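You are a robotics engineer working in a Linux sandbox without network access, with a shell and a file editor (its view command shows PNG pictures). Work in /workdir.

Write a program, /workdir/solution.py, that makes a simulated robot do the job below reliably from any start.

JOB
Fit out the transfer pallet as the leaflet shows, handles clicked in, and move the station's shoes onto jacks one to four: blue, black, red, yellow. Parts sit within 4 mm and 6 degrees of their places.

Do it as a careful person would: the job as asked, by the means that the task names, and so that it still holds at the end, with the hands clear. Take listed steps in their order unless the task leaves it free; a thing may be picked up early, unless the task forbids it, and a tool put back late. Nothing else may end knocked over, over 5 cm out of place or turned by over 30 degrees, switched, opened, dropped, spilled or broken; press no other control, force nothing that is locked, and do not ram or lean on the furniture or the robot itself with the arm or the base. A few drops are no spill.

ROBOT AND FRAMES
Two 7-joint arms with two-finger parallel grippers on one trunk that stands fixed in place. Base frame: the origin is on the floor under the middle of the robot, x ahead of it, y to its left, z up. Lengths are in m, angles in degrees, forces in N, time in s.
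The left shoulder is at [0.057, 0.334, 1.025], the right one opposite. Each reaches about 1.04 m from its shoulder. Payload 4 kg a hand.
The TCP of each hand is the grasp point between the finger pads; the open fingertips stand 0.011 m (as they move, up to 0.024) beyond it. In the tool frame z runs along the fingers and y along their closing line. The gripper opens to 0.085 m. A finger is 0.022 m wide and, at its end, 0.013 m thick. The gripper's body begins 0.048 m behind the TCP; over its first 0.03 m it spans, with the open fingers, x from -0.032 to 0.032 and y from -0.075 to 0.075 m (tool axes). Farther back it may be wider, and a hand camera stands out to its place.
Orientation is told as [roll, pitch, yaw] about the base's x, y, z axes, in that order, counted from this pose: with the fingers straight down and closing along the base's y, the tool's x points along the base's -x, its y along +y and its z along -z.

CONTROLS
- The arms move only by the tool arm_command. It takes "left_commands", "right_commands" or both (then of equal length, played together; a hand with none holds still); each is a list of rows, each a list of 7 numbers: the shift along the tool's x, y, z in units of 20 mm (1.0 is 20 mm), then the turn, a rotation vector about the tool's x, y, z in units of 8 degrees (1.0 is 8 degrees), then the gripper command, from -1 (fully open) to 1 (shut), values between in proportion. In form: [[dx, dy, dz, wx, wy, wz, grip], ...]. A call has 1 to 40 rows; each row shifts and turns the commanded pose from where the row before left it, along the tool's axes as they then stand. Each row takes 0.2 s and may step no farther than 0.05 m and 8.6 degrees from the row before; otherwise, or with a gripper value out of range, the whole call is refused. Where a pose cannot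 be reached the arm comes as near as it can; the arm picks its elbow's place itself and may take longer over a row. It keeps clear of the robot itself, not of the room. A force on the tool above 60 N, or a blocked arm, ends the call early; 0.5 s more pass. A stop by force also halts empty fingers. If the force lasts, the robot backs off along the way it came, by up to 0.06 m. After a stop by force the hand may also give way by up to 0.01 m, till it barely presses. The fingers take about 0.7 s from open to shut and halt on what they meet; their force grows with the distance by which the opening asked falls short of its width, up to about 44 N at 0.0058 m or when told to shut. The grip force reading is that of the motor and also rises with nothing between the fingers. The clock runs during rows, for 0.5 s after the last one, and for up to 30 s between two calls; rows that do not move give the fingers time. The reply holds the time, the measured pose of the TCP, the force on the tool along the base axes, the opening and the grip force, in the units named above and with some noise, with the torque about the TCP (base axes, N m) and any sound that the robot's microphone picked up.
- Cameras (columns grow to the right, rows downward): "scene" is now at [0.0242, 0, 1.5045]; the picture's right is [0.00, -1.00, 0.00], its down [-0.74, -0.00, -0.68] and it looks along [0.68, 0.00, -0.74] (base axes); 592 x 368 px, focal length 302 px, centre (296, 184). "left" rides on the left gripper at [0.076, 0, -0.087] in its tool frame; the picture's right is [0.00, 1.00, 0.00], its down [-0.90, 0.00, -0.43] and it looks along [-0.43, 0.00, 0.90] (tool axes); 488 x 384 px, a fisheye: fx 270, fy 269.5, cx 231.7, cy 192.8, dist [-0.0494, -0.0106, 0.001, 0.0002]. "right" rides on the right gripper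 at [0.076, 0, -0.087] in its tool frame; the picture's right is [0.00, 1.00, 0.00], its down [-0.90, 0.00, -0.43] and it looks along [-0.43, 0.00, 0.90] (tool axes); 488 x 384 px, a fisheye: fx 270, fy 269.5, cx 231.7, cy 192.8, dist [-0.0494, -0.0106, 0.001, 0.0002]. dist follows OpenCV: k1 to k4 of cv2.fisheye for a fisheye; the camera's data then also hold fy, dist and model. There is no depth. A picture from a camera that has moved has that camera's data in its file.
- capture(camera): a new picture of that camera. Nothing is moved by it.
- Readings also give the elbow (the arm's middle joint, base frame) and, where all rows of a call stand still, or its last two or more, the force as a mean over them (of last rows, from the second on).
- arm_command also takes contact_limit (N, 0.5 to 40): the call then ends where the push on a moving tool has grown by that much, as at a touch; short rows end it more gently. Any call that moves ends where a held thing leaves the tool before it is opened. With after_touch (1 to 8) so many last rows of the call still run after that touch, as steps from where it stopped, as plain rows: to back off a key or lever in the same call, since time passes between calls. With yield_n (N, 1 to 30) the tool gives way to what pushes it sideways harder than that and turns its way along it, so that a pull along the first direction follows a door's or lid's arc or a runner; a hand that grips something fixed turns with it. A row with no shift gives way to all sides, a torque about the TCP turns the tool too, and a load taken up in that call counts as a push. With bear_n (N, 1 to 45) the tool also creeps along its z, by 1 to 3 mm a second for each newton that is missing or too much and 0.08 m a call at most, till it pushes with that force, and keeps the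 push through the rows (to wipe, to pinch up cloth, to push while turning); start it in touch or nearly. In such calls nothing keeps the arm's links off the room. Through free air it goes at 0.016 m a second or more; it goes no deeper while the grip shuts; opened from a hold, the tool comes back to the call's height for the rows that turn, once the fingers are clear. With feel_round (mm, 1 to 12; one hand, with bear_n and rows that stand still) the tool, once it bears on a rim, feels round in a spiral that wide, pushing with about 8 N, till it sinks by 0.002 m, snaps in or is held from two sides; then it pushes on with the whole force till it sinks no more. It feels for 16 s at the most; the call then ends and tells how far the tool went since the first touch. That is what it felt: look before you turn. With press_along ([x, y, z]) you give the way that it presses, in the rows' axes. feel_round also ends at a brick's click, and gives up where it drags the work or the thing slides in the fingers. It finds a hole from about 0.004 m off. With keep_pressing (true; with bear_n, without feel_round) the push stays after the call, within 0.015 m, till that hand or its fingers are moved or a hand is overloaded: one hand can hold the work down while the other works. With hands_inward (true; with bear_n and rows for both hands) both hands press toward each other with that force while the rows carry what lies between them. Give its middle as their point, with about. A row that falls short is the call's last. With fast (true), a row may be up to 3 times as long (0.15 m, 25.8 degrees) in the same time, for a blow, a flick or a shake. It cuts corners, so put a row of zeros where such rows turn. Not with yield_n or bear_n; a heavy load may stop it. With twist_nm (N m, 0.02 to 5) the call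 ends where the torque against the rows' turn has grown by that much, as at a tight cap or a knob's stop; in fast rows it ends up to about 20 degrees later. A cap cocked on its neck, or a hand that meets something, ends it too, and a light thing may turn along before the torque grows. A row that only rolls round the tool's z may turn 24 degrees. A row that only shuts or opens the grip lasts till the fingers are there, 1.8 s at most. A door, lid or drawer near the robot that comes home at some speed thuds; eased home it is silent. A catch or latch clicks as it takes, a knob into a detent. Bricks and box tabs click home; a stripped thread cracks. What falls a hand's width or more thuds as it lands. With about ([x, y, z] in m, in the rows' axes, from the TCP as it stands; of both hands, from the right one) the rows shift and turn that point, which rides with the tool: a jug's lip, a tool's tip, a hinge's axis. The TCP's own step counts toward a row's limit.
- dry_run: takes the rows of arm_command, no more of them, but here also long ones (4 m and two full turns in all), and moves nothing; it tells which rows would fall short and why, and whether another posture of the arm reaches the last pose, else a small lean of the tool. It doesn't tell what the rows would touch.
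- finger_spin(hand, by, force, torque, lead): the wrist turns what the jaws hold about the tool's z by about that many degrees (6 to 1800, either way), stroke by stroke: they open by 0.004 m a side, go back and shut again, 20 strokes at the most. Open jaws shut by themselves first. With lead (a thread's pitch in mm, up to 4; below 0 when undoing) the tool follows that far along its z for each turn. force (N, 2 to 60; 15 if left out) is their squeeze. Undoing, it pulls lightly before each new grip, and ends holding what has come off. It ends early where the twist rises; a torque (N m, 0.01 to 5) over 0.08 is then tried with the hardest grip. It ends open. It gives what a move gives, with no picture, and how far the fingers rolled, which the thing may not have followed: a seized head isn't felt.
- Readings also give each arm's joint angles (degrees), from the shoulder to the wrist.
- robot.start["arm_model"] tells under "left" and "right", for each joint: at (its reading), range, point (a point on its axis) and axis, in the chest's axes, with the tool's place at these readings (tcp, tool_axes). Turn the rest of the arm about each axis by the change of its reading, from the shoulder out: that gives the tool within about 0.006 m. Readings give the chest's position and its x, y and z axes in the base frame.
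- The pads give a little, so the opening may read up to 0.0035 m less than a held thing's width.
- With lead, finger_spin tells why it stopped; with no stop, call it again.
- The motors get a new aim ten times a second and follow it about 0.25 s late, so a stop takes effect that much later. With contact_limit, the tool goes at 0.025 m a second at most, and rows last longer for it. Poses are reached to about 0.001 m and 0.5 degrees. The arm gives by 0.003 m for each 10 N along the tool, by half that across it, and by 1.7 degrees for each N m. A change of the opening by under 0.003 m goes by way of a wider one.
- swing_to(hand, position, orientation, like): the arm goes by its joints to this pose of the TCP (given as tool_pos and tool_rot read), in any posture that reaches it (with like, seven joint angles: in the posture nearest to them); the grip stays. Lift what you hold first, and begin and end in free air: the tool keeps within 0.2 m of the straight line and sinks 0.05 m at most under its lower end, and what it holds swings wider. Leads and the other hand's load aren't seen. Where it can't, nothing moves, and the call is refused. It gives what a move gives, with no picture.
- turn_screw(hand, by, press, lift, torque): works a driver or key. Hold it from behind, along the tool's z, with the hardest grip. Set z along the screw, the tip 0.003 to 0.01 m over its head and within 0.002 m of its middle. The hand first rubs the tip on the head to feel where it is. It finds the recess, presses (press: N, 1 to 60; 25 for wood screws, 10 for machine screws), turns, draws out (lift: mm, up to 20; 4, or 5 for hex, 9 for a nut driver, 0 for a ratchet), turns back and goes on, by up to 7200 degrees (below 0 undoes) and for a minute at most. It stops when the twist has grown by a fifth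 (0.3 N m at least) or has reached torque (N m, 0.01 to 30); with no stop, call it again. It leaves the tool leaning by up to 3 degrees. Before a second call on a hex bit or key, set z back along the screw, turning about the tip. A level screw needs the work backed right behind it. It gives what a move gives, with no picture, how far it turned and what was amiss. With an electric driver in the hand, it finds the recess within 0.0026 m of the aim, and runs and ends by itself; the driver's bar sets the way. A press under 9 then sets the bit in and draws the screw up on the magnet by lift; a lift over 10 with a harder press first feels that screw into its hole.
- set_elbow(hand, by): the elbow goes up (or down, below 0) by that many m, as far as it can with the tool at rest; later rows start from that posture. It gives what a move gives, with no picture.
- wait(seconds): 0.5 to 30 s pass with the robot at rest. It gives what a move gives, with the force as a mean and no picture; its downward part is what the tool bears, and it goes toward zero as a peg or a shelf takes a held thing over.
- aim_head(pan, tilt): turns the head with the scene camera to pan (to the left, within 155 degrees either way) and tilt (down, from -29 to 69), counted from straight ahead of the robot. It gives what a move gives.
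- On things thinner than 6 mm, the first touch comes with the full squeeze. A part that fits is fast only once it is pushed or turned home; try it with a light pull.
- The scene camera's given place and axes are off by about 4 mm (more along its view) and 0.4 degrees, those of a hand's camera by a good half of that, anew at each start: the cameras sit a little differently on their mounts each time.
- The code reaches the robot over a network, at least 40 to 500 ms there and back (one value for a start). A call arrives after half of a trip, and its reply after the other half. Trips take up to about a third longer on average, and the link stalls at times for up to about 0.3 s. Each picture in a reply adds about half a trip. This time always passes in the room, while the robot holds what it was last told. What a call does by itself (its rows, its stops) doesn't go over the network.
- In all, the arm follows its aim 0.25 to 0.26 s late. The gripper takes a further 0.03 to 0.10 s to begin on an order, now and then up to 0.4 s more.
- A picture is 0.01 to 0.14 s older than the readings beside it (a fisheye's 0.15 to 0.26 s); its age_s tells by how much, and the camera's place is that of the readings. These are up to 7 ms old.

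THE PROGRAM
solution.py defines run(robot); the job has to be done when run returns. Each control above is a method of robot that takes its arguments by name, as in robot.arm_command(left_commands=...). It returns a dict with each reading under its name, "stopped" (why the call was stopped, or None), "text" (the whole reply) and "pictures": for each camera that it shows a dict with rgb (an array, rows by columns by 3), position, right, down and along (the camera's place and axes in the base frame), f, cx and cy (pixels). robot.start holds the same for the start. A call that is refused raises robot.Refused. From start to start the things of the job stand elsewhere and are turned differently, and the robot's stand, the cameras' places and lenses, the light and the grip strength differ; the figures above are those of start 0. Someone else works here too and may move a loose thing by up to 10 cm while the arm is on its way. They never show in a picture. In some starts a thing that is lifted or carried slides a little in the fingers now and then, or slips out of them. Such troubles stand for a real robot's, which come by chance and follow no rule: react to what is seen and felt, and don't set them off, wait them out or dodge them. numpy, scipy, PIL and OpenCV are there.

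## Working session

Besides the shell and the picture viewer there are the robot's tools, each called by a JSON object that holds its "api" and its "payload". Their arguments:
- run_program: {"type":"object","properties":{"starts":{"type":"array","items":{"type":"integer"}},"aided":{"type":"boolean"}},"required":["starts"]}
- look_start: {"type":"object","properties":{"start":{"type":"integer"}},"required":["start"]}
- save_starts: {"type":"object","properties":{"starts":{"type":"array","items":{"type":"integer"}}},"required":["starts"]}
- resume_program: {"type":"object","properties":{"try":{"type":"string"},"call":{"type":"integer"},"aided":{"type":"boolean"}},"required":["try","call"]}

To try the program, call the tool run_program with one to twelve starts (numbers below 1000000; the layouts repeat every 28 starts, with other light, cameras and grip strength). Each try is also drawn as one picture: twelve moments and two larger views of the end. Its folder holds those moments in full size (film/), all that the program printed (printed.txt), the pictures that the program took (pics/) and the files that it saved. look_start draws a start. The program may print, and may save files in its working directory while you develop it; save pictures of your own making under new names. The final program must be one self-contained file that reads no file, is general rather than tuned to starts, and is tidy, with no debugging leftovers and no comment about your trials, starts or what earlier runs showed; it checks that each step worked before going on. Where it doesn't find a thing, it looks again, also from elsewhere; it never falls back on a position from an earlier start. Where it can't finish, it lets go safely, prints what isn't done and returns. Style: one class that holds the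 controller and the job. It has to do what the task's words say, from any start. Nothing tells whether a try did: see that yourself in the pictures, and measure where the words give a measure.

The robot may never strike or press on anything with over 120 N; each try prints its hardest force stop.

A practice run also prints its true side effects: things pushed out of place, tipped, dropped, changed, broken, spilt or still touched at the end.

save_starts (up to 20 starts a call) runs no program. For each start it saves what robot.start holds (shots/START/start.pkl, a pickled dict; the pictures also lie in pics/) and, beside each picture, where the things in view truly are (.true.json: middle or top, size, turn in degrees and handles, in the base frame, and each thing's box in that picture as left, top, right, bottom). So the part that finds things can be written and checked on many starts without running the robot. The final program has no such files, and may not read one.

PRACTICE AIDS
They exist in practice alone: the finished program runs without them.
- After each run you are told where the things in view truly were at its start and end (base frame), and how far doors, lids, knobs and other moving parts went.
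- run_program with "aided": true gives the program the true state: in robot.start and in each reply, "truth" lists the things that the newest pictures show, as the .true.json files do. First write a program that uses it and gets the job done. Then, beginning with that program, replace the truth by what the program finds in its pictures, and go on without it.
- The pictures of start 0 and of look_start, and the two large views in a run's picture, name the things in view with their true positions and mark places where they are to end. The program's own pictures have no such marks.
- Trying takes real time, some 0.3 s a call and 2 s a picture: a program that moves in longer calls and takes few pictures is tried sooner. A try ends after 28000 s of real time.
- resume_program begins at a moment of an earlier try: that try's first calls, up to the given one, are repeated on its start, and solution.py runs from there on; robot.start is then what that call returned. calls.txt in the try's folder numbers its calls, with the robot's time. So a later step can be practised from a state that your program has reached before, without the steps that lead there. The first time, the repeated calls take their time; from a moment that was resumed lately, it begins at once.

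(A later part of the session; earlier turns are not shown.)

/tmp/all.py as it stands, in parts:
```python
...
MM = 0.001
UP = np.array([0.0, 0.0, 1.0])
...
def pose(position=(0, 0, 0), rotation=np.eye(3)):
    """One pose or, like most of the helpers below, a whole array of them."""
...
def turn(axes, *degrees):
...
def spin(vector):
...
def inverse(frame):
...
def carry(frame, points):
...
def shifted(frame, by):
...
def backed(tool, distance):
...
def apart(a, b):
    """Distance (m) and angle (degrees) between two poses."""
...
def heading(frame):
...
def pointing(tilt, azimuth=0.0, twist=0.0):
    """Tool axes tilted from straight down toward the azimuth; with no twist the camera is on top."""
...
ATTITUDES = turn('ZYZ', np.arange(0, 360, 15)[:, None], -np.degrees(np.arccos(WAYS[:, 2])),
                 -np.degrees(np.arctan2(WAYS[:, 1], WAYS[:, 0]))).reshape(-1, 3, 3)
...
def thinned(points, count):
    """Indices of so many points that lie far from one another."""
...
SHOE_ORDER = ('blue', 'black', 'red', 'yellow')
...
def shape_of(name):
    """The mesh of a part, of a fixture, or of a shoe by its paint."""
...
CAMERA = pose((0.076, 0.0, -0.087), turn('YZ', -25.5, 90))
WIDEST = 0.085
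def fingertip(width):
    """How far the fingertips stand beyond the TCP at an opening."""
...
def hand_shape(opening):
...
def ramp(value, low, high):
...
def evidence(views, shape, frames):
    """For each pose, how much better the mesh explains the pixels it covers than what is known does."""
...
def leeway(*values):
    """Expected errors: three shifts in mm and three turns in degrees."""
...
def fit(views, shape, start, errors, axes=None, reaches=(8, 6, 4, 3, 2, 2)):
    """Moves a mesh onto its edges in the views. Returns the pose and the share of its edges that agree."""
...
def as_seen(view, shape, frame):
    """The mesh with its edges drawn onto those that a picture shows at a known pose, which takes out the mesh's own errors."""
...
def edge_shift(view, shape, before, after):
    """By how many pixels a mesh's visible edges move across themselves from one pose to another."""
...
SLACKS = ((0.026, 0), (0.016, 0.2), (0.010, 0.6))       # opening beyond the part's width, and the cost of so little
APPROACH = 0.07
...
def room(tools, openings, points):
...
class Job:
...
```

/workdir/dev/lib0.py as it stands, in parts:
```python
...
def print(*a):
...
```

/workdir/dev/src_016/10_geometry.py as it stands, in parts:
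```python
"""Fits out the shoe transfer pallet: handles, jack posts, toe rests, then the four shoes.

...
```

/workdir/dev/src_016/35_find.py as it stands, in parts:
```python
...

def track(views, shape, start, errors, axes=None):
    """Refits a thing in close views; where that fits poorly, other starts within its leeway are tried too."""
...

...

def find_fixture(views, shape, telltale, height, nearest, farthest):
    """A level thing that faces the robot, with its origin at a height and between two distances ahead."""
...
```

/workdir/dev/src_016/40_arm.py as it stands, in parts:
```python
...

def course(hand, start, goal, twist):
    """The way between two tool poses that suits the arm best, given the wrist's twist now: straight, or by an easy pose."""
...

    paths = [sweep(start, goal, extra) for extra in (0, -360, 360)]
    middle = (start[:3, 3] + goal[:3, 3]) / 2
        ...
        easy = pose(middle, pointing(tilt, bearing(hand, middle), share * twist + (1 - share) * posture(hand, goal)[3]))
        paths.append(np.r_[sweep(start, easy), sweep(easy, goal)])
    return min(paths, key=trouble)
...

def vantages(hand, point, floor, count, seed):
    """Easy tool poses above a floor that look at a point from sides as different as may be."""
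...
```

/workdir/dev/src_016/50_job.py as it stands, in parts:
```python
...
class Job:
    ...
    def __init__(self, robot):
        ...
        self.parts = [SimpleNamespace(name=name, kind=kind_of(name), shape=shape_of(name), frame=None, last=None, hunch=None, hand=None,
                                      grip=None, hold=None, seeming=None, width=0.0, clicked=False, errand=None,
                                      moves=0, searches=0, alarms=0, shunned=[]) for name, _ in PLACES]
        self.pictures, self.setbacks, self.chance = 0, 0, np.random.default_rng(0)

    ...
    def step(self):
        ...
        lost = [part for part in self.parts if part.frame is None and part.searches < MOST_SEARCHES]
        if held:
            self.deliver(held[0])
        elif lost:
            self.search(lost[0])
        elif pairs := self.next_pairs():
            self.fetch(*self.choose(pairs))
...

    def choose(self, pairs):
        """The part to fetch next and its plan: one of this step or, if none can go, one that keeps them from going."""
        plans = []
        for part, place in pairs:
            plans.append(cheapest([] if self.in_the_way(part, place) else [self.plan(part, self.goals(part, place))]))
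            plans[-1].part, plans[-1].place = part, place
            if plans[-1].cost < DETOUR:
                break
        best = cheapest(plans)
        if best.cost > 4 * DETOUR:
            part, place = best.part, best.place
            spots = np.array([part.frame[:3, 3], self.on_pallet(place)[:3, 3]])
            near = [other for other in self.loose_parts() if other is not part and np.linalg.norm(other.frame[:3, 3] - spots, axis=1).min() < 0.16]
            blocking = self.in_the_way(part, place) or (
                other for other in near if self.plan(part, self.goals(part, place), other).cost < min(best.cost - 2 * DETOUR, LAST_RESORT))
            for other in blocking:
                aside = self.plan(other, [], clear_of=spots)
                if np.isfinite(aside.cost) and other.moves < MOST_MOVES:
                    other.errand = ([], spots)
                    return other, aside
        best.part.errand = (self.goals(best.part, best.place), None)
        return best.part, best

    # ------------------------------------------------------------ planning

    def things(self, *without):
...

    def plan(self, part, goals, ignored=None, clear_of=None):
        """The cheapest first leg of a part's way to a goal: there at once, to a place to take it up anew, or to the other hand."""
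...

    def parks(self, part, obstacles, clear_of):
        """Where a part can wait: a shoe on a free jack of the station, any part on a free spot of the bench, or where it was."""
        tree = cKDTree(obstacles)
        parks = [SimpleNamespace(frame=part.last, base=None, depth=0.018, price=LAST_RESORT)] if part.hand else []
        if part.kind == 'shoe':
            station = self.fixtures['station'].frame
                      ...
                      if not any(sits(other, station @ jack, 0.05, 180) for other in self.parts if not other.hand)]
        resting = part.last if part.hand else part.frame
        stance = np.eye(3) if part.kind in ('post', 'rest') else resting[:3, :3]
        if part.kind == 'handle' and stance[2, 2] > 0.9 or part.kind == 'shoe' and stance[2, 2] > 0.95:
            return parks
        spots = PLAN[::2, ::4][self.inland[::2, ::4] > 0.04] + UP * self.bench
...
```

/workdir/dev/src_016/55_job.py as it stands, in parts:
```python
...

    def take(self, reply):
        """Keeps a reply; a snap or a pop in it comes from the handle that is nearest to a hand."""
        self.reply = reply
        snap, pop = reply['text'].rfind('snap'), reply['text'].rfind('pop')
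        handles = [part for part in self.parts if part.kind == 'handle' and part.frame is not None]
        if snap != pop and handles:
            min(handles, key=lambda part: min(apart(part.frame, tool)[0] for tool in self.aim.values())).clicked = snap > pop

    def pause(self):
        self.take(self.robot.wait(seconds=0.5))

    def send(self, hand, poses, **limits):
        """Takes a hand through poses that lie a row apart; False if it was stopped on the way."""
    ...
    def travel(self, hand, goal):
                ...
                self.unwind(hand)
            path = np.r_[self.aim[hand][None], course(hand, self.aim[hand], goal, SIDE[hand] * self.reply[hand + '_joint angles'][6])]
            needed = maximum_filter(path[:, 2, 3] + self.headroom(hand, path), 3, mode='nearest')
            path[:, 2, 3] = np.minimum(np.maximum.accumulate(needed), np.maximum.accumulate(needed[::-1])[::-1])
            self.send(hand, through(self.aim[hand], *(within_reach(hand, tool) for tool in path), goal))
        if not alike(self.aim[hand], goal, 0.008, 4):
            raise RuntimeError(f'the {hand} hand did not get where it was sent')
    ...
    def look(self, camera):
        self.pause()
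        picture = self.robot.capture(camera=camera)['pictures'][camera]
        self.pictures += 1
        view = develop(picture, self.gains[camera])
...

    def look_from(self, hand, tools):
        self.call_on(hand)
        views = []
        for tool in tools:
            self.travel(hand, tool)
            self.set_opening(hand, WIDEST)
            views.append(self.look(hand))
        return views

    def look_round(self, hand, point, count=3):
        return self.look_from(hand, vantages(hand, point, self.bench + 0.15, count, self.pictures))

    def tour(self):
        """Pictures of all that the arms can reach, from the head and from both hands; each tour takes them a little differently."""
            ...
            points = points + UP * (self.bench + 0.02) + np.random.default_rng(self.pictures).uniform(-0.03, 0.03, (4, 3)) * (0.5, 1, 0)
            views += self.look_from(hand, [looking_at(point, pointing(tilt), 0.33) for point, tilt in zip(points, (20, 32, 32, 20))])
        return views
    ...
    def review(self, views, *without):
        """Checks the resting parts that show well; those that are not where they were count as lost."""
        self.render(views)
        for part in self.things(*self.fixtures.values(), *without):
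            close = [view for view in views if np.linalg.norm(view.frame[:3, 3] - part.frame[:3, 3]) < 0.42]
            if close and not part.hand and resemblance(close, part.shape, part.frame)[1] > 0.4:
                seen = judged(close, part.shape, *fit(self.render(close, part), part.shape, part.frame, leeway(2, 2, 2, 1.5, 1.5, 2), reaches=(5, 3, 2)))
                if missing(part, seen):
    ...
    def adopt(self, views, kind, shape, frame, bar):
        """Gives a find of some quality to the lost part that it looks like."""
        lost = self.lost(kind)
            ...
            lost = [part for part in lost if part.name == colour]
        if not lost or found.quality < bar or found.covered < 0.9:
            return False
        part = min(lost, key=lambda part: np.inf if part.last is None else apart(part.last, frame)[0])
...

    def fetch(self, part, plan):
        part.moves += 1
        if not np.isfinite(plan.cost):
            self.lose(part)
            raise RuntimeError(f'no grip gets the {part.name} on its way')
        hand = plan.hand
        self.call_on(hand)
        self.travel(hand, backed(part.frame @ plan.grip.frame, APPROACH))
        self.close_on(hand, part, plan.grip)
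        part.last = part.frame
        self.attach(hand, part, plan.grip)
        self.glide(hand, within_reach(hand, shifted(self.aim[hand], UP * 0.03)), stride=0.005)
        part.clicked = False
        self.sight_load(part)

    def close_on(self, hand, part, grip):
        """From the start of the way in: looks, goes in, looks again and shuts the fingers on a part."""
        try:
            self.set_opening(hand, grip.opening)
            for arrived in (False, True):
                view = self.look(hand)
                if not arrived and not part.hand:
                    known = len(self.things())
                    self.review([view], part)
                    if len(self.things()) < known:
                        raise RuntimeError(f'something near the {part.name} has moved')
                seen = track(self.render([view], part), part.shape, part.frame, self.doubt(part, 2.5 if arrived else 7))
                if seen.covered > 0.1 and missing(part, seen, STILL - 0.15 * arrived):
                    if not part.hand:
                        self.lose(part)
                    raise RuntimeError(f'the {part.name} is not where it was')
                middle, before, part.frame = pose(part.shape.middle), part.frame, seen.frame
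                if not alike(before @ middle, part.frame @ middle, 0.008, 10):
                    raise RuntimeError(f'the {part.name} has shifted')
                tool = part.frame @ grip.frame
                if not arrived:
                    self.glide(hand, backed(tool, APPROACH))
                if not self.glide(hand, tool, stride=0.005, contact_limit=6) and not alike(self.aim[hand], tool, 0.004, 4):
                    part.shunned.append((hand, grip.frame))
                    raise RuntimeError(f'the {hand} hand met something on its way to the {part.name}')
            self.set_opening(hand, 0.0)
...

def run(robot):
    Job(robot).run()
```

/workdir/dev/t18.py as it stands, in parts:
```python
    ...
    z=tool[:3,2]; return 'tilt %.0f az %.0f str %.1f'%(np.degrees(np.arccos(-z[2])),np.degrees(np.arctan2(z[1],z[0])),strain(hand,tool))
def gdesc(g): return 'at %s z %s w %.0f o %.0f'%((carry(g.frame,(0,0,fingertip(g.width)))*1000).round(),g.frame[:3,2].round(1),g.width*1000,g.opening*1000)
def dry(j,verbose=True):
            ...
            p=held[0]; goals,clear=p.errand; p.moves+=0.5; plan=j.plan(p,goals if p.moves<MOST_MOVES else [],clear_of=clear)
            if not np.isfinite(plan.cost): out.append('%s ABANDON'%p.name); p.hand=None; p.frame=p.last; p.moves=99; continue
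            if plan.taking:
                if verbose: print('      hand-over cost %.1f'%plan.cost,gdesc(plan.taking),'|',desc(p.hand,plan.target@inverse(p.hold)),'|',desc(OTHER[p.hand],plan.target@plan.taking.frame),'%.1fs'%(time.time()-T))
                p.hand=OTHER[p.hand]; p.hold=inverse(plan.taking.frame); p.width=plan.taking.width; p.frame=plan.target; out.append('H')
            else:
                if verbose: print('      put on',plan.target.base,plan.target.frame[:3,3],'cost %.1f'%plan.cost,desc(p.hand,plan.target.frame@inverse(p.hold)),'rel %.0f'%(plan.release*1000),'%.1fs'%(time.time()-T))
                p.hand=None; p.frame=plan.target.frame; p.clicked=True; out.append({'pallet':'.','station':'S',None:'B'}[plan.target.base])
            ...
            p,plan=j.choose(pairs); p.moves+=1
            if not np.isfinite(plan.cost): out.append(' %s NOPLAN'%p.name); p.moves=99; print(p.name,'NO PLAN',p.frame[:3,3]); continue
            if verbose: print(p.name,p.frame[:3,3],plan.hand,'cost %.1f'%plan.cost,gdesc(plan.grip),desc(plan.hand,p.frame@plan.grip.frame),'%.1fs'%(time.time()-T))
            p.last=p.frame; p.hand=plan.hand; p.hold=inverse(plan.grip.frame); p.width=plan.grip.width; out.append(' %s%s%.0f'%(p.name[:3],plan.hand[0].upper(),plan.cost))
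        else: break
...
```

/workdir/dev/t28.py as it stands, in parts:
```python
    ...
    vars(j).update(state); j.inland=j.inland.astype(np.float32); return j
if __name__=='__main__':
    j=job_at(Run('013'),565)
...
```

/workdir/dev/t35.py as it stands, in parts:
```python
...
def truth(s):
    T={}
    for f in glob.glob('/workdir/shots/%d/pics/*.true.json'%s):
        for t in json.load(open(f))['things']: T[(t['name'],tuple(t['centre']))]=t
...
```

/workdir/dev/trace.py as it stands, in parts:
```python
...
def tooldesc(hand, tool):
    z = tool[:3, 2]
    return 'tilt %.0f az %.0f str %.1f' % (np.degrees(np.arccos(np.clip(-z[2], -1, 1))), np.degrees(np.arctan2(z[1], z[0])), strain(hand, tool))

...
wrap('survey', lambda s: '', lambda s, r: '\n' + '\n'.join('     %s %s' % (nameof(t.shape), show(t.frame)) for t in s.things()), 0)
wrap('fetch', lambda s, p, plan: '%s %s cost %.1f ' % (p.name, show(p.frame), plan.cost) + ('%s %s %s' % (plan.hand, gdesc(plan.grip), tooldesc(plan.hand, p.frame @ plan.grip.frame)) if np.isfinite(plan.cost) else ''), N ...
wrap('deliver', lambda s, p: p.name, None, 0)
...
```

```bash
cd /workdir; python3 - <<'EOF'
def sub(s,a,b,n=1):
    assert s.count(a)>=1,a
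    assert n==0 or s.count(a)==n,(s.count(a),a)
    return s.replace(a,b)
def between(s,a,b,new):
    i=s.index(a); k=s.index(b,i) if b else len(s)
    return s[:i]+new+s[k:]

p='src/35_find.py'; s=open(p).read()
s=between(s,'def track(','def find_fixture','''def follow(views, shape, start, errors, axes=None):
    """Refits a thing in close views."""
    return judged(views, shape, *fit(views, shape, start, errors, axes, reaches=(14, 9, 6, 4, 3, 2, 2)))


def track(views, shape, start, errors, axes=None):
    """Follows a thing; where that fits poorly, other starts within its leeway are tried too."""
    axes = pose(carry(start, shape.middle)) if axes is None else axes
    best = follow(views, shape, start, errors, axes)
    if best.match < PLAIN:
        twists = np.random.default_rng(0).normal(size=(1500, 6)) * errors * 1.5
        starts = axes @ pose(twists[:, :3], spin(twists[:, 3:])) @ inverse(axes) @ start
        likely = starts[np.argsort(-evidence(views, shape, starts))[:4]]
        other = max((follow(views, shape, frame, errors, axes) for frame in likely), key=merit_of)
        best = other if other.match > best.match + 0.05 and merit_of(other) > merit_of(best) else best
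    return best


''')
open(p,'w').write(s)

p='src/40_arm.py'; s=open(p).read()
s=between(s,'def vantages',None,'''def vantages(hand, point, distance, floor, seed):
    """Tool poses above a floor that look at a point from all sorts of sides, the easiest first."""
    chance = np.random.default_rng(seed)
    rotations = pointing(chance.uniform(5, 70, 600), bearing(hand, point) + chance.uniform(-80, 80, 600), chance.uniform(-100, 100, 600))
    tools = looking_at(point, rotations, distance)
    lowest = carry(tools, hand_shape(85).skin)[..., 2].min(axis=1)
    tools = shifted(tools, (tools @ CAMERA)[:, :3, 2] * (np.maximum(floor - lowest, 0) / (tools @ CAMERA)[:, 2, 2])[:, None])
    effort = strain(hand, tools) + 8 * np.linalg.norm(tools[:, :3, 3] - point, axis=1)
    return tools[np.argsort(effort)[:np.isfinite(effort).sum()]]


def unlike(hand, tools, count):
    """So many tool poses that differ as much as may be, in the order of the wrist's twist."""
    chosen = tools[thinned(np.c_[2 * (tools @ CAMERA)[:, :3, 2], tools[:, :3, 1]], count)] if len(tools) else tools
    return chosen[np.argsort(posture(hand, chosen)[3])]
''')
open(p,'w').write(s)

p='src/50_job.py'; s=open(p).read()
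s=sub(s,"""grip=None, hold=None, seeming=None, width=0.0, clicked=False, errand=None,
                                      moves=0, searches=0, alarms=0, shunned=[]) for name, _ in PLACES]
""","""grip=None, hold=None, seeming=None, bar=0.0, unsure=False, width=0.0, clicked=False, errand=None,
                                      moves=0, misses=0, presses=0, searches=0, alarms=0, shunned=[]) for name, _ in PLACES]
        self.phantoms = []
""")
s=sub(s,"""        if held:
            self.deliver(held[0])
        elif lost:
            self.search(lost[0])
""","""        unclicked = [part for part, (name, place) in product(self.parts, PLACES) if part.name == name == 'handle' and not part.clicked
                     and part.presses < 2 and sits(part, self.on_pallet(place), 0.009, 8)]
        if held:
            self.deliver(held[0])
        elif lost:
            self.search(lost[0])
        elif unclicked:
            self.press(unclicked[0])
""")
s=between(s,'    def choose','    # ------------------------------------------------------------ planning','''    def choose(self, pairs):
        """The part to fetch next and its plan: one of this step or, if none can go, one that keeps them from going."""
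        plans = []
        for part, place in pairs:
            part = next((other for other in self.in_the_way(part, place) if other.name == part.name and other.moves < MOST_MOVES), part)
            plans.append(cheapest([] if self.in_the_way(part, place) else [self.plan(part, self.goals(part, place))]))
            plans[-1].part, plans[-1].place = part, place
            if plans[-1].cost < DETOUR:
                break
        best = cheapest(plans)
        part, place = best.part, best.place
        if best.cost > 4 * DETOUR:
            spots = np.array([part.frame[:3, 3], self.on_pallet(place)[:3, 3]])
            blocking = self.in_the_way(part, place)
            near = [other for other in self.loose_parts() if other is not part and np.linalg.norm(other.frame[:3, 3] - spots, axis=1).min() < 0.16]
            for other in blocking or near:
                if other.moves < MOST_MOVES and (blocking or self.plan(part, self.goals(part, place), other).cost < best.cost - 2 * DETOUR):
                    aside = self.plan(other, [], clear_of=spots)
                    if blocking or aside.cost < max(best.cost, LAST_RESORT):
                        other.errand = ([], spots)
                        return other, aside
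        part.errand = (self.goals(part, place), None)
        return part, best

''')
s=between(s,'    def plan(','    def parks','''    def prices(self, part, catalog):
        """What each grip costs in each hand; those that have failed cost more."""
        prices = catalog.costs + self.whim((2, len(catalog.costs)))
        for hand, frame in part.shunned:
            prices[HANDS.index(hand)] += 4 * alike(catalog.frames, frame)
        return prices

    def meeting_point(self):
        return np.r_[self.fixtures['pallet'].frame[0, 3] - 0.11, 0, self.bench + 0.16]

    def plan(self, part, goals, ignored=None, clear_of=None):
        """The cheapest first leg of a part's way to a goal: there at once, to a place to take it up anew, or to the other hand.
        Failing all that, any grip that lifts it."""
        obstacles, catalog = self.obstacles(part, ignored), grips_of(part.kind)
        prices = self.prices(part, catalog)
        if part.hand:
            actual = inverse(part.hold)
            grips = SimpleNamespace(frames=(part.grip if alike(actual, part.grip, 0.004, 4) else actual)[None], widths=np.array([part.width]), margin=0.001)
            costs, openings = np.where(np.array(HANDS) == part.hand, 0, np.inf)[:, None], [0.0]
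        else:
            grips = catalog
            costs, openings = rate(catalog, part.frame, obstacles, self.bench)
            costs += prices

        def grip(chosen, k, opening):
            return SimpleNamespace(frame=chosen.frames[k], width=chosen.widths[k], opening=opening)

        def carried(target, afterwards):
            there, releases = rate(grips, target.frame, obstacles, self.bench, np.isfinite(costs))
            side, k = np.unravel_index((costs + there).argmin(), costs.shape)
            return SimpleNamespace(cost=(costs + there)[side, k] + afterwards + self.whim(), hand=HANDS[side], grip=grip(grips, k, openings[k]),
                                   target=target, release=releases[k], taking=None)

        best = cheapest([carried(goal, 0) for goal in goals])
        if best.cost > DETOUR + 1 and np.isfinite(costs).any():
            finishing = prices + np.min([rate(catalog, goal.frame, obstacles, self.bench)[0] for goal in goals], axis=0) if goals else 0 * prices
            onward = finishing if goals else finishing + np.inf
            for park in self.parks(part, obstacles, clear_of):
                there = rate(catalog, park.frame, obstacles, self.bench)[0]
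                passing = (there + prices).min() + 2 * HAND_OVER + 2 * part.moves
                afterwards = DETOUR + park.price + min((there + finishing).min(), passing, LAST_RESORT)
                best, onward = cheapest([best, carried(park, afterwards)]), np.minimum(onward, prices + there + afterwards)
            for side, hand in enumerate(HANDS):
                if costs[side].min() + HAND_OVER + onward[1 - side].min() < best.cost:
                    cost, k, taken, spot = meeting(hand, part.shape, self.meeting_point(), grips, costs[side], catalog, onward[1 - side])
                    taking = grip(catalog, taken, min(catalog.widths[taken] + SLACKS[0][0], WIDEST))
                    best = cheapest([best, SimpleNamespace(cost=cost + HAND_OVER + self.whim(), hand=hand, grip=grip(grips, k, openings[k]),
                                                           target=spot, taking=taking)])
        if best.cost > LAST_RESORT and not part.hand:
            rough = grips_of(part.kind, True)
            costs, openings = rate(rough, part.frame, obstacles, self.bench)
            costs += self.prices(part, rough)
            side, k = np.unravel_index(costs.argmin(), costs.shape)
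            best = cheapest([best, SimpleNamespace(cost=costs[side, k] + 2 * LAST_RESORT, hand=HANDS[side], grip=grip(rough, k, openings[k]))])
        return best

''')
s=sub(s,"""        parks = [SimpleNamespace(frame=part.last, base=None, depth=0.018, price=LAST_RESORT)] if part.hand else []
""","""        resting = part.last if part.hand else part.frame
        returning = part.hand and resting[2, 2] > 0.9999 and clear_of is None
        parks = [SimpleNamespace(frame=resting, base=None, depth=0.018, price=LAST_RESORT)] if returning else []
""")
s=sub(s,"""        resting = part.last if part.hand else part.frame
        stance""","""        stance""")
open(p,'w').write(s)

p='src/55_job.py'; s=open(p).read()
s=between(s,'    def take(','    def send(','''    def take(self, reply):
        """Keeps a reply; a snap or a pop in it comes from the handle that is nearest to a hand."""
        self.reply = reply
        snap, pop = reply['text'].rfind('snap'), reply['text'].rfind('pop')
        handles = [part for part in self.parts if part.kind == 'handle' and part.frame is not None]
        if snap != pop and handles:
            min(handles, key=lambda part: min(apart(part.frame, tool)[0] for tool in self.aim.values())).clicked = snap > pop

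    def pause(self):
        self.take(self.robot.wait(seconds=0.5))

''')
s=sub(s,"""        picture = self.robot.capture(camera=camera)['pictures'][camera]
""","""        self.take(self.robot.capture(camera=camera))
        picture = self.reply['pictures'][camera]
""")
s=sub(s,"""            self.send(hand, through(self.aim[hand], *(within_reach(hand, tool) for tool in path), goal))
""","""            self.send(hand, through(self.aim[hand], *(within_reach(hand, tool) for tool in path), goal, stride=stride))
""")
s=sub(s,"""            path = np.r_[self.aim[hand][None], course(hand, self.aim[hand], goal, SIDE[hand] * self.reply[hand + '_joint angles'][6])]
""","""            twist, stride = SIDE[hand] * self.reply[hand + '_joint angles'][6], 0.025 if self.load(hand) else 0.035
            path = np.r_[self.aim[hand][None], course(hand, self.aim[hand], goal, twist, stride)]
""")
s=between(s,'    def look_from','    def tour','''    def look_from(self, hand, tools):
        views = []
        for tool in tools:
            self.travel(hand, tool)
            self.set_opening(hand, WIDEST)
            views.append(self.look(hand))
        return views

    def look_round(self, hand, point, count=3):
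        self.call_on(hand)
        return self.look_from(hand, unlike(hand, vantages(hand, point, 0.24, self.bench + 0.15, self.pictures)[:130], count))

''')
s=sub(s,"""            views += self.look_from(hand, [looking_at(""","""            self.call_on(hand)
            views += self.look_from(hand, [looking_at(""")
s=sub(s,"""        self.render(views)
        for part in self.things(*self.fixtures.values(), *without):
""","""        self.render(views)
        shoes = np.array([place[1, 3] for name, place in PLACES if name in SHOE_ORDER and self.filler(name, place)])
        covered = [self.filler(name, place) for name, place in PLACES if name in ('post', 'rest') and place[1, 3] in shoes]
        for part in self.things(*self.fixtures.values(), *covered, *without):
""")
s=sub(s,"""        if not lost or found.quality < bar or found.covered < 0.9:
""","""        decoys = np.concatenate([carry(self.fixtures['leaflet'].frame, shape_of('leaflet').skin), *self.phantoms])
        bar += 0.15 * (cKDTree(decoys).query(carry(frame, shape.probes))[0].min() < 0.015)
        if not lost or found.quality < bar or found.covered < 0.9:
""")
s=sub(s,'''"""Gives a find of some quality to the lost part that it looks like."""''','''"""Gives a find of some quality to the lost part that it looks like; on the leaflet, or where the fingers have shut on
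        nothing, it has to be better."""''')
s=between(s,'    def fetch(','def run(robot)','''    def fetch(self, part, plan):
        part.moves += 1
        if not np.isfinite(plan.cost):
            if part.moves % 2 < 1:
                self.drag(part)
            self.lose(part)
            raise RuntimeError(f'no grip gets the {part.name} on its way')
        hand = plan.hand
        self.call_on(hand)
        self.travel(hand, backed(part.frame @ plan.grip.frame, APPROACH))
        self.close_on(hand, part, plan.grip)
        part.last = part.frame
        self.attach(hand, part, plan.grip)
        self.glide(hand, within_reach(hand, shifted(self.aim[hand], UP * 0.03)), stride=0.005)
        part.clicked, part.presses = False, 0
        self.sight_load(part)

    def close_on(self, hand, part, grip):
        """From the start of the way in: looks, goes in, looks again and shuts the fingers on a part."""
        try:
            self.set_opening(hand, grip.opening)
            for arrived in (False, True):
                self.sight_part(hand, part, arrived)
                tool = part.frame @ grip.frame
                if not arrived:
                    self.glide(hand, backed(tool, APPROACH))
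                if not self.glide(hand, tool, stride=0.005, contact_limit=6) and not alike(self.aim[hand], tool, 0.004, 4):
                    part.shunned.append((hand, grip.frame))
                    raise RuntimeError(f'the {hand} hand met something on its way to the {part.name}')
            self.set_opening(hand, 0.0)
            width = self.width(hand)
            if not max(0.004, grip.width - 0.010) < width < grip.width + 0.007:
                part.shunned.append((hand, grip.frame))
                self.set_opening(hand, grip.opening)
                if not part.hand:
                    self.phantoms += [carry(part.frame, part.shape.probes)] * (width < 0.004)
                    self.lose(part)
                raise RuntimeError(f'the {hand} hand did not shut on the {part.name}')
        except RuntimeError:
            self.back_off(hand)
            raise

    def sight_part(self, hand, part, arrived):
        """Measures a part in a picture from the hand that is to take it, and checks on what stands around it."""
        view = self.look(hand)
        fresh = not arrived and not part.hand
        if fresh:
            known = len(self.things())
            self.review([view], part)
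            if len(self.things()) < known:
                raise RuntimeError(f'something near the {part.name} has moved')
        seen = (track if fresh else follow)(self.render([view], part), part.shape, part.frame, self.doubt(part, 7 if fresh else 2.5))
        if seen.covered > 0.1 and missing(part, seen, STILL if fresh else STILL - 0.17):
            if not part.hand:
                self.lose(part)
            raise RuntimeError(f'the {part.name} is not where it was')
        middle, before, part.frame = pose(part.shape.middle), part.frame, seen.frame
        if not alike(before @ middle, part.frame @ middle, 0.008, 10):
            raise RuntimeError(f'the {part.name} has shifted')

    def doubt(self, part, sideways):
        """How far a part may be from where it is thought to be: neither higher nor tilted if it stands upright."""
        leaning = 0.01 if part.frame[2, 2] > 0.9999 and not part.hand else 2
        return leeway(sideways, sideways, leaning, leaning, leaning, sideways)

    def attach(self, hand, part, grip):
        """Measures a part in the shut fingers before it is moved."""
        view, = self.render([self.look(hand)], part)
        seen = follow([view], part.shape, part.frame, self.doubt(part, 2.5))
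        part.hand, part.grip, part.width, part.misses = hand, grip.frame, self.width(hand) + 0.001, 0
        self.note_hold(part, seen.frame if seen.match > STILL - 0.1 else part.frame, view)

    def note_hold(self, part, frame, view):
        """Keeps how a part lies in the hand, and how it looks from there so that a slide will show."""
        part.frame, part.hold, part.unsure = frame, inverse(self.aim[part.hand]) @ frame, False
        part.seeming = as_seen(view, part.shape, frame)
        part.bar = min(judged([view], part.seeming, *fit([view], part.seeming, frame, leeway(*[0.1] * 6), reaches=(2,))).match - 0.15, 0.55)

    def play(self, part):
        """How a held part may have moved between the pads: mostly down, or about their closing line. Returns errors and their axes."""
        pads = backed(self.aim[part.hand], 0.01 - fingertip(part.width))
        down = np.degrees(np.arctan2(-pads[2, 0], -pads[2, 2]))
        return (leeway(2.5, 1.5, 4, 2, 9, 2) if part.kind == 'shoe' else leeway(2.5, 0.5, 4, 0.5, 5, 0.7)), pads @ pose(rotation=turn('y', down))

    def sight_load(self, part):
        """Follows a small slide of a held part in that hand's picture; after a large one its pose is unsure."""
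        view, = self.render([self.look(part.hand)], part)
        seen = follow([view], part.seeming, part.frame, *self.play(part))
        part.unsure |= seen.match < part.bar or not alike(seen.frame, part.frame, 0.012, 9)
        if seen.match > part.bar and edge_shift(view, part.seeming, part.frame, seen.frame) > 2.5:
            part.frame, part.hold = seen.frame, inverse(self.aim[part.hand]) @ seen.frame
        return view

    def measure_load(self, part):
        """Measures a part that is held between the arms in pictures from both hands; False if it does not show there."""
        other = OTHER[part.hand]
        tools = vantages(other, carry(part.frame, part.shape.middle), 0.17 + 1.2 * part.shape.radius, self.bench + 0.13, self.pictures)
        clear = self.headroom(other, tools) == 0
        views = self.look_from(other, unlike(other, tools[clear & np.isfinite(reaching_over(other, tools))][:80], 2 + part.unsure))
        views = self.render(views + [self.look(part.hand)], part)
        errors, axes = self.play(part)
        errors = np.hypot(errors, leeway(1, 1, 1, 1, 1, 1))
        seen = track(views, part.shape, part.frame, errors, axes)
        if seen.match < PLAIN:
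            seen = max(seen, track(views, part.shape, part.frame, errors * (3, 1.5, 2, 3, 5, 3), axes), key=merit_of)
        self.note_hold(part, seen.frame, views[-1])
        return seen.match > STILL - 0.05

    def inspect(self, part):
        """Shows a held part to the other hand, tipping it as little as may be."""
        hand = part.hand
        tools = pose(self.meeting_point(), ATTITUDES) @ pose(-part.shape.middle) @ inverse(part.hold)
        tool = tools[(reaching_over(hand, tools) - 10 * ATTITUDES[:, 2] @ part.frame[2, :3]).argmin()]
        self.call_on(hand)
        self.travel(hand, within_reach(hand, shifted(tool, UP * self.headroom(hand, tool))))
        return self.measure_load(part)

    def deliver(self, part):
        part.moves += 0.5
        if part.moves > MOST_MOVES + 1 or part.unsure and not self.inspect(part):
            return self.abandon(part)
        goals, clear_of = part.errand
        plan = self.plan(part, goals if part.moves < MOST_MOVES and part.misses < 2 else [], clear_of=clear_of)
        if not np.isfinite(plan.cost):
            self.abandon(part)
        elif plan.taking:
            self.hand_over(part, plan)
        else:
            self.set_down(part, plan)

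    def hand_over(self, part, plan):
        giver, taker = part.hand, OTHER[part.hand]
        self.call_on(giver)
        tools = {giver: plan.target @ inverse(part.hold), taker: plan.target @ plan.taking.frame}
        points = np.concatenate([carry(tools[giver], self.body(giver)), carry(tools[taker], self.body(taker))])
        rise = max(0, (self.relief(giver)[plan_cells(points)] - points[:, 2]).max())
        self.travel(giver, within_reach(giver, shifted(tools[giver], UP * rise)))
        before = part.hold
        if not self.measure_load(part):
            return self.abandon(part)
        if not alike(before @ plan.taking.frame, part.hold @ plan.taking.frame, 0.008, 8):
            return
        try:
            self.travel(taker, backed(part.frame @ plan.taking.frame, 2 * APPROACH))
            self.glide(taker, backed(part.frame @ plan.taking.frame, APPROACH), contact_limit=8)
            self.close_on(taker, part, plan.taking)
        except RuntimeError:
            part.shunned.append((taker, plan.taking.frame))
            raise
        release = part.width + SLACKS[0][0]
        self.attach(taker, part, plan.taking)
        self.set_opening(giver, min(release, WIDEST))
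        self.back_off(giver, 2 * APPROACH)
        self.call_on(taker)
        self.sight_load(part)

    def set_down(self, part, plan):
        """Brings a part over its place, lowers it till it sits, and lets go."""
        hand, target = part.hand, plan.target
        hover = UP * (target.depth + 0.015)
        self.call_on(hand)
        self.travel(hand, shifted(target.frame, hover) @ inverse(part.hold))
        for spiral in (5, 8):
            seat = self.line_up(part, target, hover)
            if self.insert(part, seat, target, spiral):
                break
            self.glide(hand, shifted(self.aim[hand], UP * (hover[2] - self.height_over(part, seat))), stride=0.005)
        else:
            part.misses, part.unsure = part.misses + 1, True
            part.shunned += [(hand, inverse(part.hold))] * (part.misses > 1)
            part.moves += 2 * (part.misses > 2)
            raise RuntimeError(f'the {part.name} does not go into its place')
        part.hand, part.frame, part.alarms = None, seat, 0
        self.setbacks *= target.base != 'pallet'
        self.set_opening(hand, plan.release)
        self.back_off(hand)
        self.review([self.look(hand)])

    def line_up(self, part, target, hover):
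        """Measures part and place in one picture taken from over the place; returns the part's pose when it sits."""
        hand, seat = part.hand, target.frame
        for _ in range(3):
            view = self.sight_load(part)
            if part.unsure:
                raise RuntimeError(f'the {part.name} has slid in the fingers')
            if target.base:
                self.refit([view], target.base, leeway(1.5, 1.5, 0.5, 0.01, 0.01, 0.2))
                seat = self.fixtures[target.base].frame @ target.local
            goal = shifted(seat, hover) @ inverse(part.hold)
            if alike(self.aim[hand], goal, 0.008, 3):
                break
            self.glide(hand, goal, stride=0.006)
        return seat

    def height_over(self, part, seat):
        return (self.measured(part.hand) @ part.hold)[2, 3] - seat[2, 3]

    def bear_down(self, hand, poses, force, **how):
        """Takes a hand through poses while it pushes straight down."""
        self.send(hand, poses, bear_n=force, press_along=(-UP @ self.aim[hand][:3, :3]).tolist(), **how)
        self.set_aim(hand, self.measured(hand))

    def insert(self, part, seat, target, spiral):
        """Lowers a part till it touches, feels for the hole if that is the rim, and presses it home; True if it is in."""
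        hand, tool = part.hand, seat @ inverse(part.hold)
        snapping = part.kind == 'handle' and target.base

        def on_rim():
            return self.height_over(part, seat) > max(target.depth - 0.006, 0.005)

        def home():
            return part.clicked if snapping else self.height_over(part, seat) < 0.0025

        self.glide(hand, shifted(tool, UP * (target.depth + 0.006)), stride=0.004)
        self.set_aim(hand, self.measured(hand))
        idle = self.force(hand)
        self.send(hand, through(self.aim[hand], shifted(tool, UP * (target.depth + 0.003)), shifted(tool, -UP * 0.008), stride=0.0015), contact_limit=3)
        if target.depth and on_rim():
            self.bear_down(hand, self.aim[hand][None], 3, feel_round=spiral)
        for force in (6, 10) if target.depth else ():
            if not home() and not on_rim():
                self.relax(hand, idle)
                self.glide(hand, shifted(self.aim[hand], -UP * (self.height_over(part, seat) + (force + 4) * MM)), stride=0.0015, contact_limit=force)
        if part.clicked:
            return True
        if abs(self.height_over(part, seat)) > 0.004:
            self.sight_load(part)
        if part.kind == 'shoe' and target.depth and not on_rim():
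            self.relax(hand, idle)
            frame = self.measured(hand) @ part.hold
            self.glide(hand, pose(frame[:3, 3], turn('z', heading(seat) - heading(frame))) @ pose(-frame[:3, 3]) @ self.aim[hand])
        return not target.depth or not part.unsure and self.height_over(part, seat) < (0.005 if part.kind in ('post', 'rest') else 0.008)

    def abandon(self, part):
        """Lowers a part that has nowhere to go, as it is held, onto a free spot of the bench and lets go."""
        hand, middle = part.hand, carry(part.frame, part.shape.middle)
        spots = PLAN[::5, ::5][self.inland[::5, ::5] > 0.05] + UP * self.bench
        gaps = cKDTree(self.obstacles(part)).query(spots, distance_upper_bound=0.1)[0]
        prices = 4 * ramp(gaps, 0.1, 0.02) + 4 * ramp(self.inland[plan_cells(spots)], 0.14, 0.05) + np.linalg.norm(spots - middle, axis=1)
        height = middle[2] - carry(self.aim[hand], self.body(hand))[:, 2].min()
        tools = pose(spots[:, None] + UP * (height + 0.03), turn('z', range(-90, 91, 30))) @ pose(-middle) @ self.aim[hand]
        prices = (prices[:, None] + strain(hand, tools).clip(0, 20) + strain(hand, shifted(tools, UP * 0.1)).clip(0, 20)).ravel()
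        best = np.argsort(prices)[:500]
        tools = tools.reshape(-1, 4, 4)[best]
        tool = tools[(prices[best] + 60 * self.headroom(hand, tools)).argmin()]
        with suppress(RuntimeError):
            self.call_on(hand)
            self.travel(hand, shifted(tool, UP * self.headroom(hand, tool)))
        lowest = carry(self.aim[hand], self.body(hand))[:, 2].min()
        self.glide(hand, shifted(self.aim[hand], UP * (self.bench - 0.01 - lowest)), stride=0.004, contact_limit=3)
        part.last, part.hand = part.frame, None
        self.lose(part)
        self.set_opening(hand, min(part.width + SLACKS[0][0], WIDEST))
        self.back_off(hand)

    def touch(self, part, point, force):
        """Comes down on a point of a part with the shut fingertips till they push with a force; returns the hand."""
        rotations = pointing(*np.meshgrid((10, 20, 30, 40), range(-60, 61, 30), range(-150, 151, 30))).reshape(-1, 3, 3)
        tools = backed(pose(point, rotations), fingertip(0))
        crowding = 5 * ramp(room(tools, np.zeros(len(tools)), self.obstacles(part)), 0.02, 0.002) + 5 * tools[:, 2, 2]
        costs = np.array([strain(hand, tools) for hand in HANDS]) + crowding + self.whim(len(tools))
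        side, k = np.unravel_index(costs.argmin(), costs.shape)
        hand = HANDS[side]
        self.call_on(hand)
        self.travel(hand, shifted(tools[k], UP * 0.04))
        self.set_opening(hand, 0.0)
        self.glide(hand, shifted(tools[k], UP * 0.012), stride=0.005, contact_limit=force)
        self.glide(hand, shifted(tools[k], -UP * (0.008 + 0.0005 * force)), stride=0.002, contact_limit=force)
        return hand

    def press(self, part):
        """Presses a handle that stands in its holes till it clicks."""
        part.presses += 1
        self.back_off(self.touch(part, carry(part.frame, (0, 0, part.shape.vertices[:, 2].max())), 10 + 10 * part.presses))

    def drag(self, part):
        """Draws a part that no grip can get at a little way toward the side where there is most room."""
        points, tree = carry(part.frame, part.shape.skin), self.obstacles(part)
        tree = cKDTree(tree[tree[:, 2] > points[:, 2].min() + 0.004])
        ways = turn('z', range(0, 360, 20))[:, :, 0] * 0.035
        free = [np.minimum(tree.query(points[::5] + share * way)[0], 0.015).mean() for way in ways for share in (0.3, 1)]
        inland = self.inland[plan_cells(points.mean(axis=0) + ways)].clip(0, 0.08)
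        way = ways[(np.reshape(free, (-1, 2)).mean(axis=1) + 0.2 * inland + 0.001 * self.whim(len(ways))).argmax()]
        hand = self.touch(part, points[(points[:, 2] - 0.5 * np.linalg.norm(points - points.mean(axis=0), axis=1)).argmax()], 3)
        self.bear_down(hand, sweep(self.aim[hand], shifted(self.aim[hand], way), stride=0.004), 6)
        self.back_off(hand)


''')
open(p,'w').write(s)
p='src/40_arm.py'; s=open(p).read()
s=sub(s,"def course(hand, start, goal, twist):","def course(hand, start, goal, twist, stride):")
s=sub(s,"sweep(start, goal, extra) for","sweep(start, goal, extra, stride) for")
s=sub(s,"np.r_[sweep(start, easy), sweep(easy, goal)]","through(start, easy, goal, stride=stride)")
open(p,'w').write(s)
EOF
python3 dev/build.py; python3 -c "
import pickle
r=pickle.load(open('shots/0/start.pkl','rb')); print(r.keys())"; grep -m3 -n capture runs/016_start2/calls.txt; grep -rn "capture" dev/e1.py dev/e2.py | head -5
```

```text
dict_keys(['stopped', 'text', 't', 'left_tool_pos', 'left_tool_rot', 'left_wrist_force', 'left_wrist_torque', 'left_gripper_width', 'left_grasp_force', 'left_joint angles', 'left_elbow', 'right_tool_pos', 'right_tool_rot', 'right_wrist_force', 'right_wrist_torque', 'right_gripper_width', 'right_grasp_force', 'right_joint angles', 'right_elbow', 'chest position', 'chest axes', 'head pan, tilt', 'pictures'])
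4:4 15.1 s capture
7:7 18.7 s capture
10:10 22.6 s capture
```

```bash
cd /workdir; cat > dev/ed.py <<'EOF'
def sub(s,a,b,n=1):
    assert s.count(a)>=1,a
    assert n==0 or s.count(a)==n,(s.count(a),a)
    return s.replace(a,b)
def between(s,a,b,new):
    i=s.index(a); k=s.index(b,i) if b else len(s)
    return s[:i]+new+s[k:]
class F:
    def __init__(f,name):
        import glob; f.p=glob.glob('/workdir/src/%s*'%name)[0] if name[0].isdigit() else '/workdir/dev/'+name; f.s=open(f.p).read()
    def sub(f,a,b,n=1): f.s=sub(f.s,a,b,n); open(f.p,'w').write(f.s); return f
    def between(f,a,b,new): f.s=between(f.s,a,b,new); open(f.p,'w').write(f.s); return f
EOF
cd dev; python3 - <<'EOF'
from ed import F
f=F('55')
f.between('    def take(','    def pause','''    def take(self, reply):
        self.reply = reply
        self.listen(reply)

    def listen(self, reply):
        """A snap or a pop comes from the handle that is nearest to a hand."""
        snap, pop = reply['text'].rfind('snap'), reply['text'].rfind('pop')
        handles = [part for part in self.parts if part.kind == 'handle' and part.frame is not None]
        if snap != pop and handles:
            min(handles, key=lambda part: min(apart(part.frame, tool)[0] for tool in self.aim.values())).clicked = snap > pop

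''')
f.sub("""        self.take(self.robot.capture(camera=camera))
        picture = self.reply['pictures'][camera]
""","""        reply = self.robot.capture(camera=camera)
        self.listen(reply)
        picture = reply['pictures'][camera]
""")
EOF
cat > worlds.py <<'EOF'
from t28 import *
import json
def truth(s):
    T={}
    for f in glob.glob('/workdir/shots/%d/pics/*.true.json'%s):
        for t in json.load(open(f))['things']: T[(t['name'],tuple(t['centre']))]=t
    return list(T.values())
def truth_world(s):
    class R: start={h+k:v for h in HANDS for k,v in (('_tool_pos',[0,0,1]),('_tool_rot',[0,0,0]))}
    j=Job(R); T=truth(s); y0=[t for t in T if 'transfer' in t['name']][0]['centre'][1]
    j.bench=0.74; j.fixtures={n:SimpleNamespace(shape=shape_of(n),frame=pose(p)) for n,p in dict(pallet=(0.76,y0,0.764),station=(0.76,y0+0.43,0.746),rack=(0.593,y0+0.197,0.758),leaflet=(0.96,y0+0.15,0.74)).items()}
    j.inland=np.minimum.reduce([PLAN[...,0]-0.49,1.23-PLAN[...,0],PLAN[...,1]-y0+0.405,y0+0.8-PLAN[...,1]])
    rng=np.random.default_rng(s); shoes=[t for t in T if 'shoe' in t['name']]; names=list(rng.permutation(['blue','black','yellow']))
    shoes.sort(key=lambda t:(t['tilt']==0,-t['centre'][1])); names=['red']+names if shoes[0]['tilt'] else list(rng.permutation(SHOE_ORDER))
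    def put(name,R,c):
        p=next(p for p in j.parts if p.name==name and p.frame is None); f=pose(c,R)@pose(-p.shape.middle)
        low=carry(f,p.shape.vertices)[:,2].min()
        p.frame=shifted(f,UP*max(0,0.74-low))
    for n,t in zip(names,shoes):
        R=turn('ZYX',t['yaw']+180,5,t['tilt']*(1 if t['centre'][2]>0.764 else -1)) if t['tilt']>60 else turn('ZY',t['yaw']+180,-t['tilt'])
        put(n,R,np.array(t['centre']))
    for t in T:
        for k in ('handle','post','rest'):
            if k in t['name']: put(k,turn('z',t['yaw']+90),np.array(t['centre']))
    return j
def desc(hand,tool):
    z=tool[:3,2]; return 'tilt %.0f az %.0f str %.1f'%(np.degrees(np.arccos(-z[2])),np.degrees(np.arctan2(z[1],z[0])),strain(hand,tool))
def gdesc(g): return 'at %s z %s w %.0f o %.0f'%((carry(g.frame,(0,0,fingertip(g.width)))*1000).round(),g.frame[:3,2].round(1),g.width*1000,g.opening*1000)
def dry(j,verbose=False):
    out=[]
    for _ in range(60):
        T=time.time()
        held=[p for p in j.parts if p.hand]
        if held:
            p=held[0]; goals,clear=p.errand; p.moves+=0.5; plan=j.plan(p,goals if p.moves<MOST_MOVES else [],clear_of=clear)
            if not np.isfinite(plan.cost): out.append('%s ABANDON'%p.name); p.hand=None; p.frame=p.last; p.moves=99; continue
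            if plan.taking:
                if verbose: print('      hand-over cost %.1f'%plan.cost,gdesc(plan.taking),'|',desc(p.hand,plan.target@inverse(p.hold)),'|',desc(OTHER[p.hand],plan.target@plan.taking.frame),'%.1fs'%(time.time()-T))
                p.hand=OTHER[p.hand]; p.grip=plan.taking.frame; p.hold=inverse(plan.taking.frame); p.width=plan.taking.width; p.frame=plan.target; out.append('H')
            else:
                if verbose: print('      put on',plan.target.base,plan.target.frame[:3,3],'cost %.1f'%plan.cost,desc(p.hand,plan.target.frame@inverse(p.hold)),'rel %.0f'%(plan.release*1000),'%.1fs'%(time.time()-T))
                if p.kind=='shoe': out.append('(%.0f%s)'%(carry(p.grip,(0,0,0.01))[0]*1000,'s'*bool(abs(p.grip[1,1])<0.995)))
                p.hand=None; p.frame=plan.target.frame; p.clicked=plan.target.base=='pallet'; out.append({'pallet':'.','station':'S',None:'B'}[plan.target.base])
        elif pairs:=j.next_pairs():
            p,plan=j.choose(pairs); p.moves+=1
            if not np.isfinite(plan.cost): out.append(' %s NOPLAN'%p.name); p.moves=99; continue
            if verbose: print(p.name,p.frame[:3,3],plan.hand,'cost %.1f'%plan.cost,gdesc(plan.grip),desc(plan.hand,p.frame@plan.grip.frame),'%.1fs'%(time.time()-T))
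            p.last=p.frame; p.hand=plan.hand; p.grip=plan.grip.frame; p.hold=inverse(plan.grip.frame); p.width=plan.grip.width; out.append(' %s%s%.0f'%({'blue':'Bl','black':'Bk','red':'R','yellow':'Y'}.get(p.name,p.name[0]),plan.hand[0],plan.cost))
        else: break
    return ''.join(out)
if __name__=='__main__':
    for s in sys.argv[1:]:
        if s!='v': T=time.time(); print(s,dry(truth_world(int(s)),'v' in sys.argv),'%.0fs'%(time.time()-T),flush=True)
EOF
export OMP_NUM_THREADS=1; (timeout 560 python3 worlds.py $(seq 0 2 27) > /tmp/d0.txt 2>&1 &) ; timeout 560 python3 worlds.py $(seq 1 2 27) > /tmp/d1.txt 2>&1; sleep 5; cat /tmp/d0.txt /tmp/d1.txt | sort -n
```

```text
                                          ~~~~~~~~~~~^^^^^^^^
                             ~~~~~~~~~~~~~~~~~~~~~~~~~~~~~~~~~~~~~~~~~^^^
    if s!='v': T=time.time(); print(s,dry(truth_world(int(s)),'v' in sys.argv),'%.0fs'%(time.time()-T),flush=True)
    j=Job(R); T=truth(s); y0=[t for t in T if 'transfer' in t['name']][0]['centre'][1]
  File "/workdir/dev/worlds.py", line 10, in truth_world
  File "/workdir/dev/worlds.py", line 53, in <module>
0  hr1. hl10H. pl2. pr1. pr0. pl6B pr1. rr1. rr0. rr0. rr0. Bll1(-20). Bkr3(-20s). Rl11H(-5). Yl6(-16)S Yr3(-20s). 51s
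IndexError: list index out of range
Traceback (most recent call last):
1  hr2. hr10H. pr1. pr0. pl6B pr1. pl6B pl2. rr1. rr0. rr0. rr0. Bll3(-20s). Bkr5(-30). Rl10(-20)S Rr6(-41s). Yr1(-20). 75s
```

```bash
cd /workdir/dev; python3 - <<'EOF'
from ed import F
F('worlds.py').sub("y0=[t for t in T if 'transfer' in t['name']][0]['centre'][1]","y0=-0.245+0.05*{0:1,2:-2,4:1,5:-1,9:1,17:1,19:-1,20:2,22:-2,23:-1,24:1,26:-2,27:2}.get(s,0)")
F('worlds.py').sub("def dry(j,verbose=False):\n    out=[]\n    for _ in range(60):","def dry(j,verbose=False,steps=60):\n    out=[]\n    for _ in range(steps):")
EOF
export OMP_NUM_THREADS=1; cat > t37.py <<'EOF'
from worlds import *
for s in (0,1,12):
    j=truth_world(s); print(s,[(p.frame[:3,3].round(3),heading(p.frame).round()) for p in j.parts if p.kind=='handle'],[p.frame[1,3].round(3) for p in j.parts if p.kind=='shoe'])
    dry(j,True,5)
EOF
python3 t37.py; for s in $(seq 0 27); do python3 - <<EOF
import json,glob
T={}
for f in glob.glob('/workdir/shots/$s/pics/*.true.json'):
    for t in json.load(open(f))['things']: T[(t['name'],tuple(t['centre']))]=t
print($s,len(T),[(t['centre'],t['yaw'],t['tilt']) for t in T.values() if 'handle' in t['name'] and (t['centre'][0]!=0.593 or t['yaw'])],end='; ')
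EOF
done
```

```text
0 [(array([ 0.59, -0.2 ,  0.74]), np.float64(90.0)), (array([ 0.59, -0.33,  0.74]), np.float64(90.0))] [np.float64(0.191), np.float64(0.103), np.float64(0.459), np.float64(0.279)]
handle [ 0.59 -0.33  0.74] right cost 0.5 at [-5.  0. 36.] z [-0.3  0.  -1. ] w 14 o 40 tilt 15 az -90 str 0.5 3.2s
      put on pallet [ 0.76 -0.39  0.75] cost 0.0 tilt 15 az -0 str 0.0 rel 40 0.0s
handle [ 0.59 -0.2   0.74] left cost 10.0 at [17.  0. 36.] z [-0.3  0.  -1. ] w 14 o 40 tilt 15 az -90 str 0.4 1.5s
      hand-over cost 8.5 at [-13.   0.  48.] z [ 0.9  0.  -0.5] w 14 o 40 | tilt 34 az -80 str 0.3 | tilt 42 az 92 str 0.2 1.4s
      put on pallet [0.76 0.   0.75] cost 2.4 tilt 60 az 0 str 1.0 rel 32 0.0s
1 [(array([ 0.59, -0.26,  0.74]), np.float64(90.0)), (array([ 0.59, -0.38,  0.74]), np.float64(90.0))] [np.float64(0.229), np.float64(0.141), np.float64(0.45), np.float64(0.053)]
handle [ 0.59 -0.38  0.74] right cost 2.5 at [17.  0. 36.] z [-0.3  0.  -1. ] w 14 o 24 tilt 15 az -90 str 0.5 1.9s
      put on pallet [ 0.76 -0.44  0.75] cost 0.0 tilt 15 az -0 str 0.0 rel 40 0.0s
handle [ 0.59 -0.26  0.74] right cost 10.1 at [-13.   0.  38.] z [ 0.5  0.  -0.9] w 14 o 40 tilt 30 az 90 str 0.1 1.2s
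      hand-over cost 8.9 at [25.  0. 55.] z [-0.9  0.  -0.5] w 14 o 40 | tilt 49 az 96 str 0.1 | tilt 43 az -62 str 0.5 1.2s
      put on pallet [ 0.76 -0.05  0.75] cost 3.1 tilt 60 az -0 str 1.6 rel 40 0.0s
12 [(array([ 0.59, -0.26,  0.74]), np.float64(90.0)), (array([ 0.59, -0.38,  0.74]), np.float64(90.0))] [np.float64(0.053), np.float64(0.317), np.float64(0.141), np.float64(0.229)]
handle [ 0.59 -0.38  0.74] right cost 0.5 at [-5.  0. 36.] z [-0.3  0.  -1. ] w 14 o 40 tilt 15 az -90 str 0.4 2.1s
      put on pallet [ 0.76 -0.44  0.75] cost 0.0 tilt 15 az -0 str 0.0 rel 40 0.0s
handle [ 0.59 -0.26  0.74] right cost 10.4 at [-13.   0.  38.] z [ 0.5  0.  -0.9] w 14 o 40 tilt 30 az 90 str 0.1 1.6s
      hand-over cost 9.2 at [25.  0. 55.] z [-0.9  0.  -0.5] w 14 o 40 | tilt 49 az 96 str 0.1 | tilt 43 az -62 str 0.5 0.8s
      put on pallet [ 0.76 -0.05  0.75] cost 3.4 tilt 60 az -0 str 1.6 rel 40 0.0s
0 15 []; 1 15 []; 2 15 []; 3 14 []; 4 15 []; 5 15 []; 6 15 []; 7 15 []; 8 14 []; 9 14 []; 10 15 []; 11 15 []; 12 14 []; 13 14 []; 14 14 []; 15 15 []; 16 15 []; 17 15 []; 18 15 []; 19 15 []; 20 15 []; 21 15 []; 22 15 []; 23 14 []; 24 15 []; 25 15 []; 26 15 []; 27 15 []; 
```

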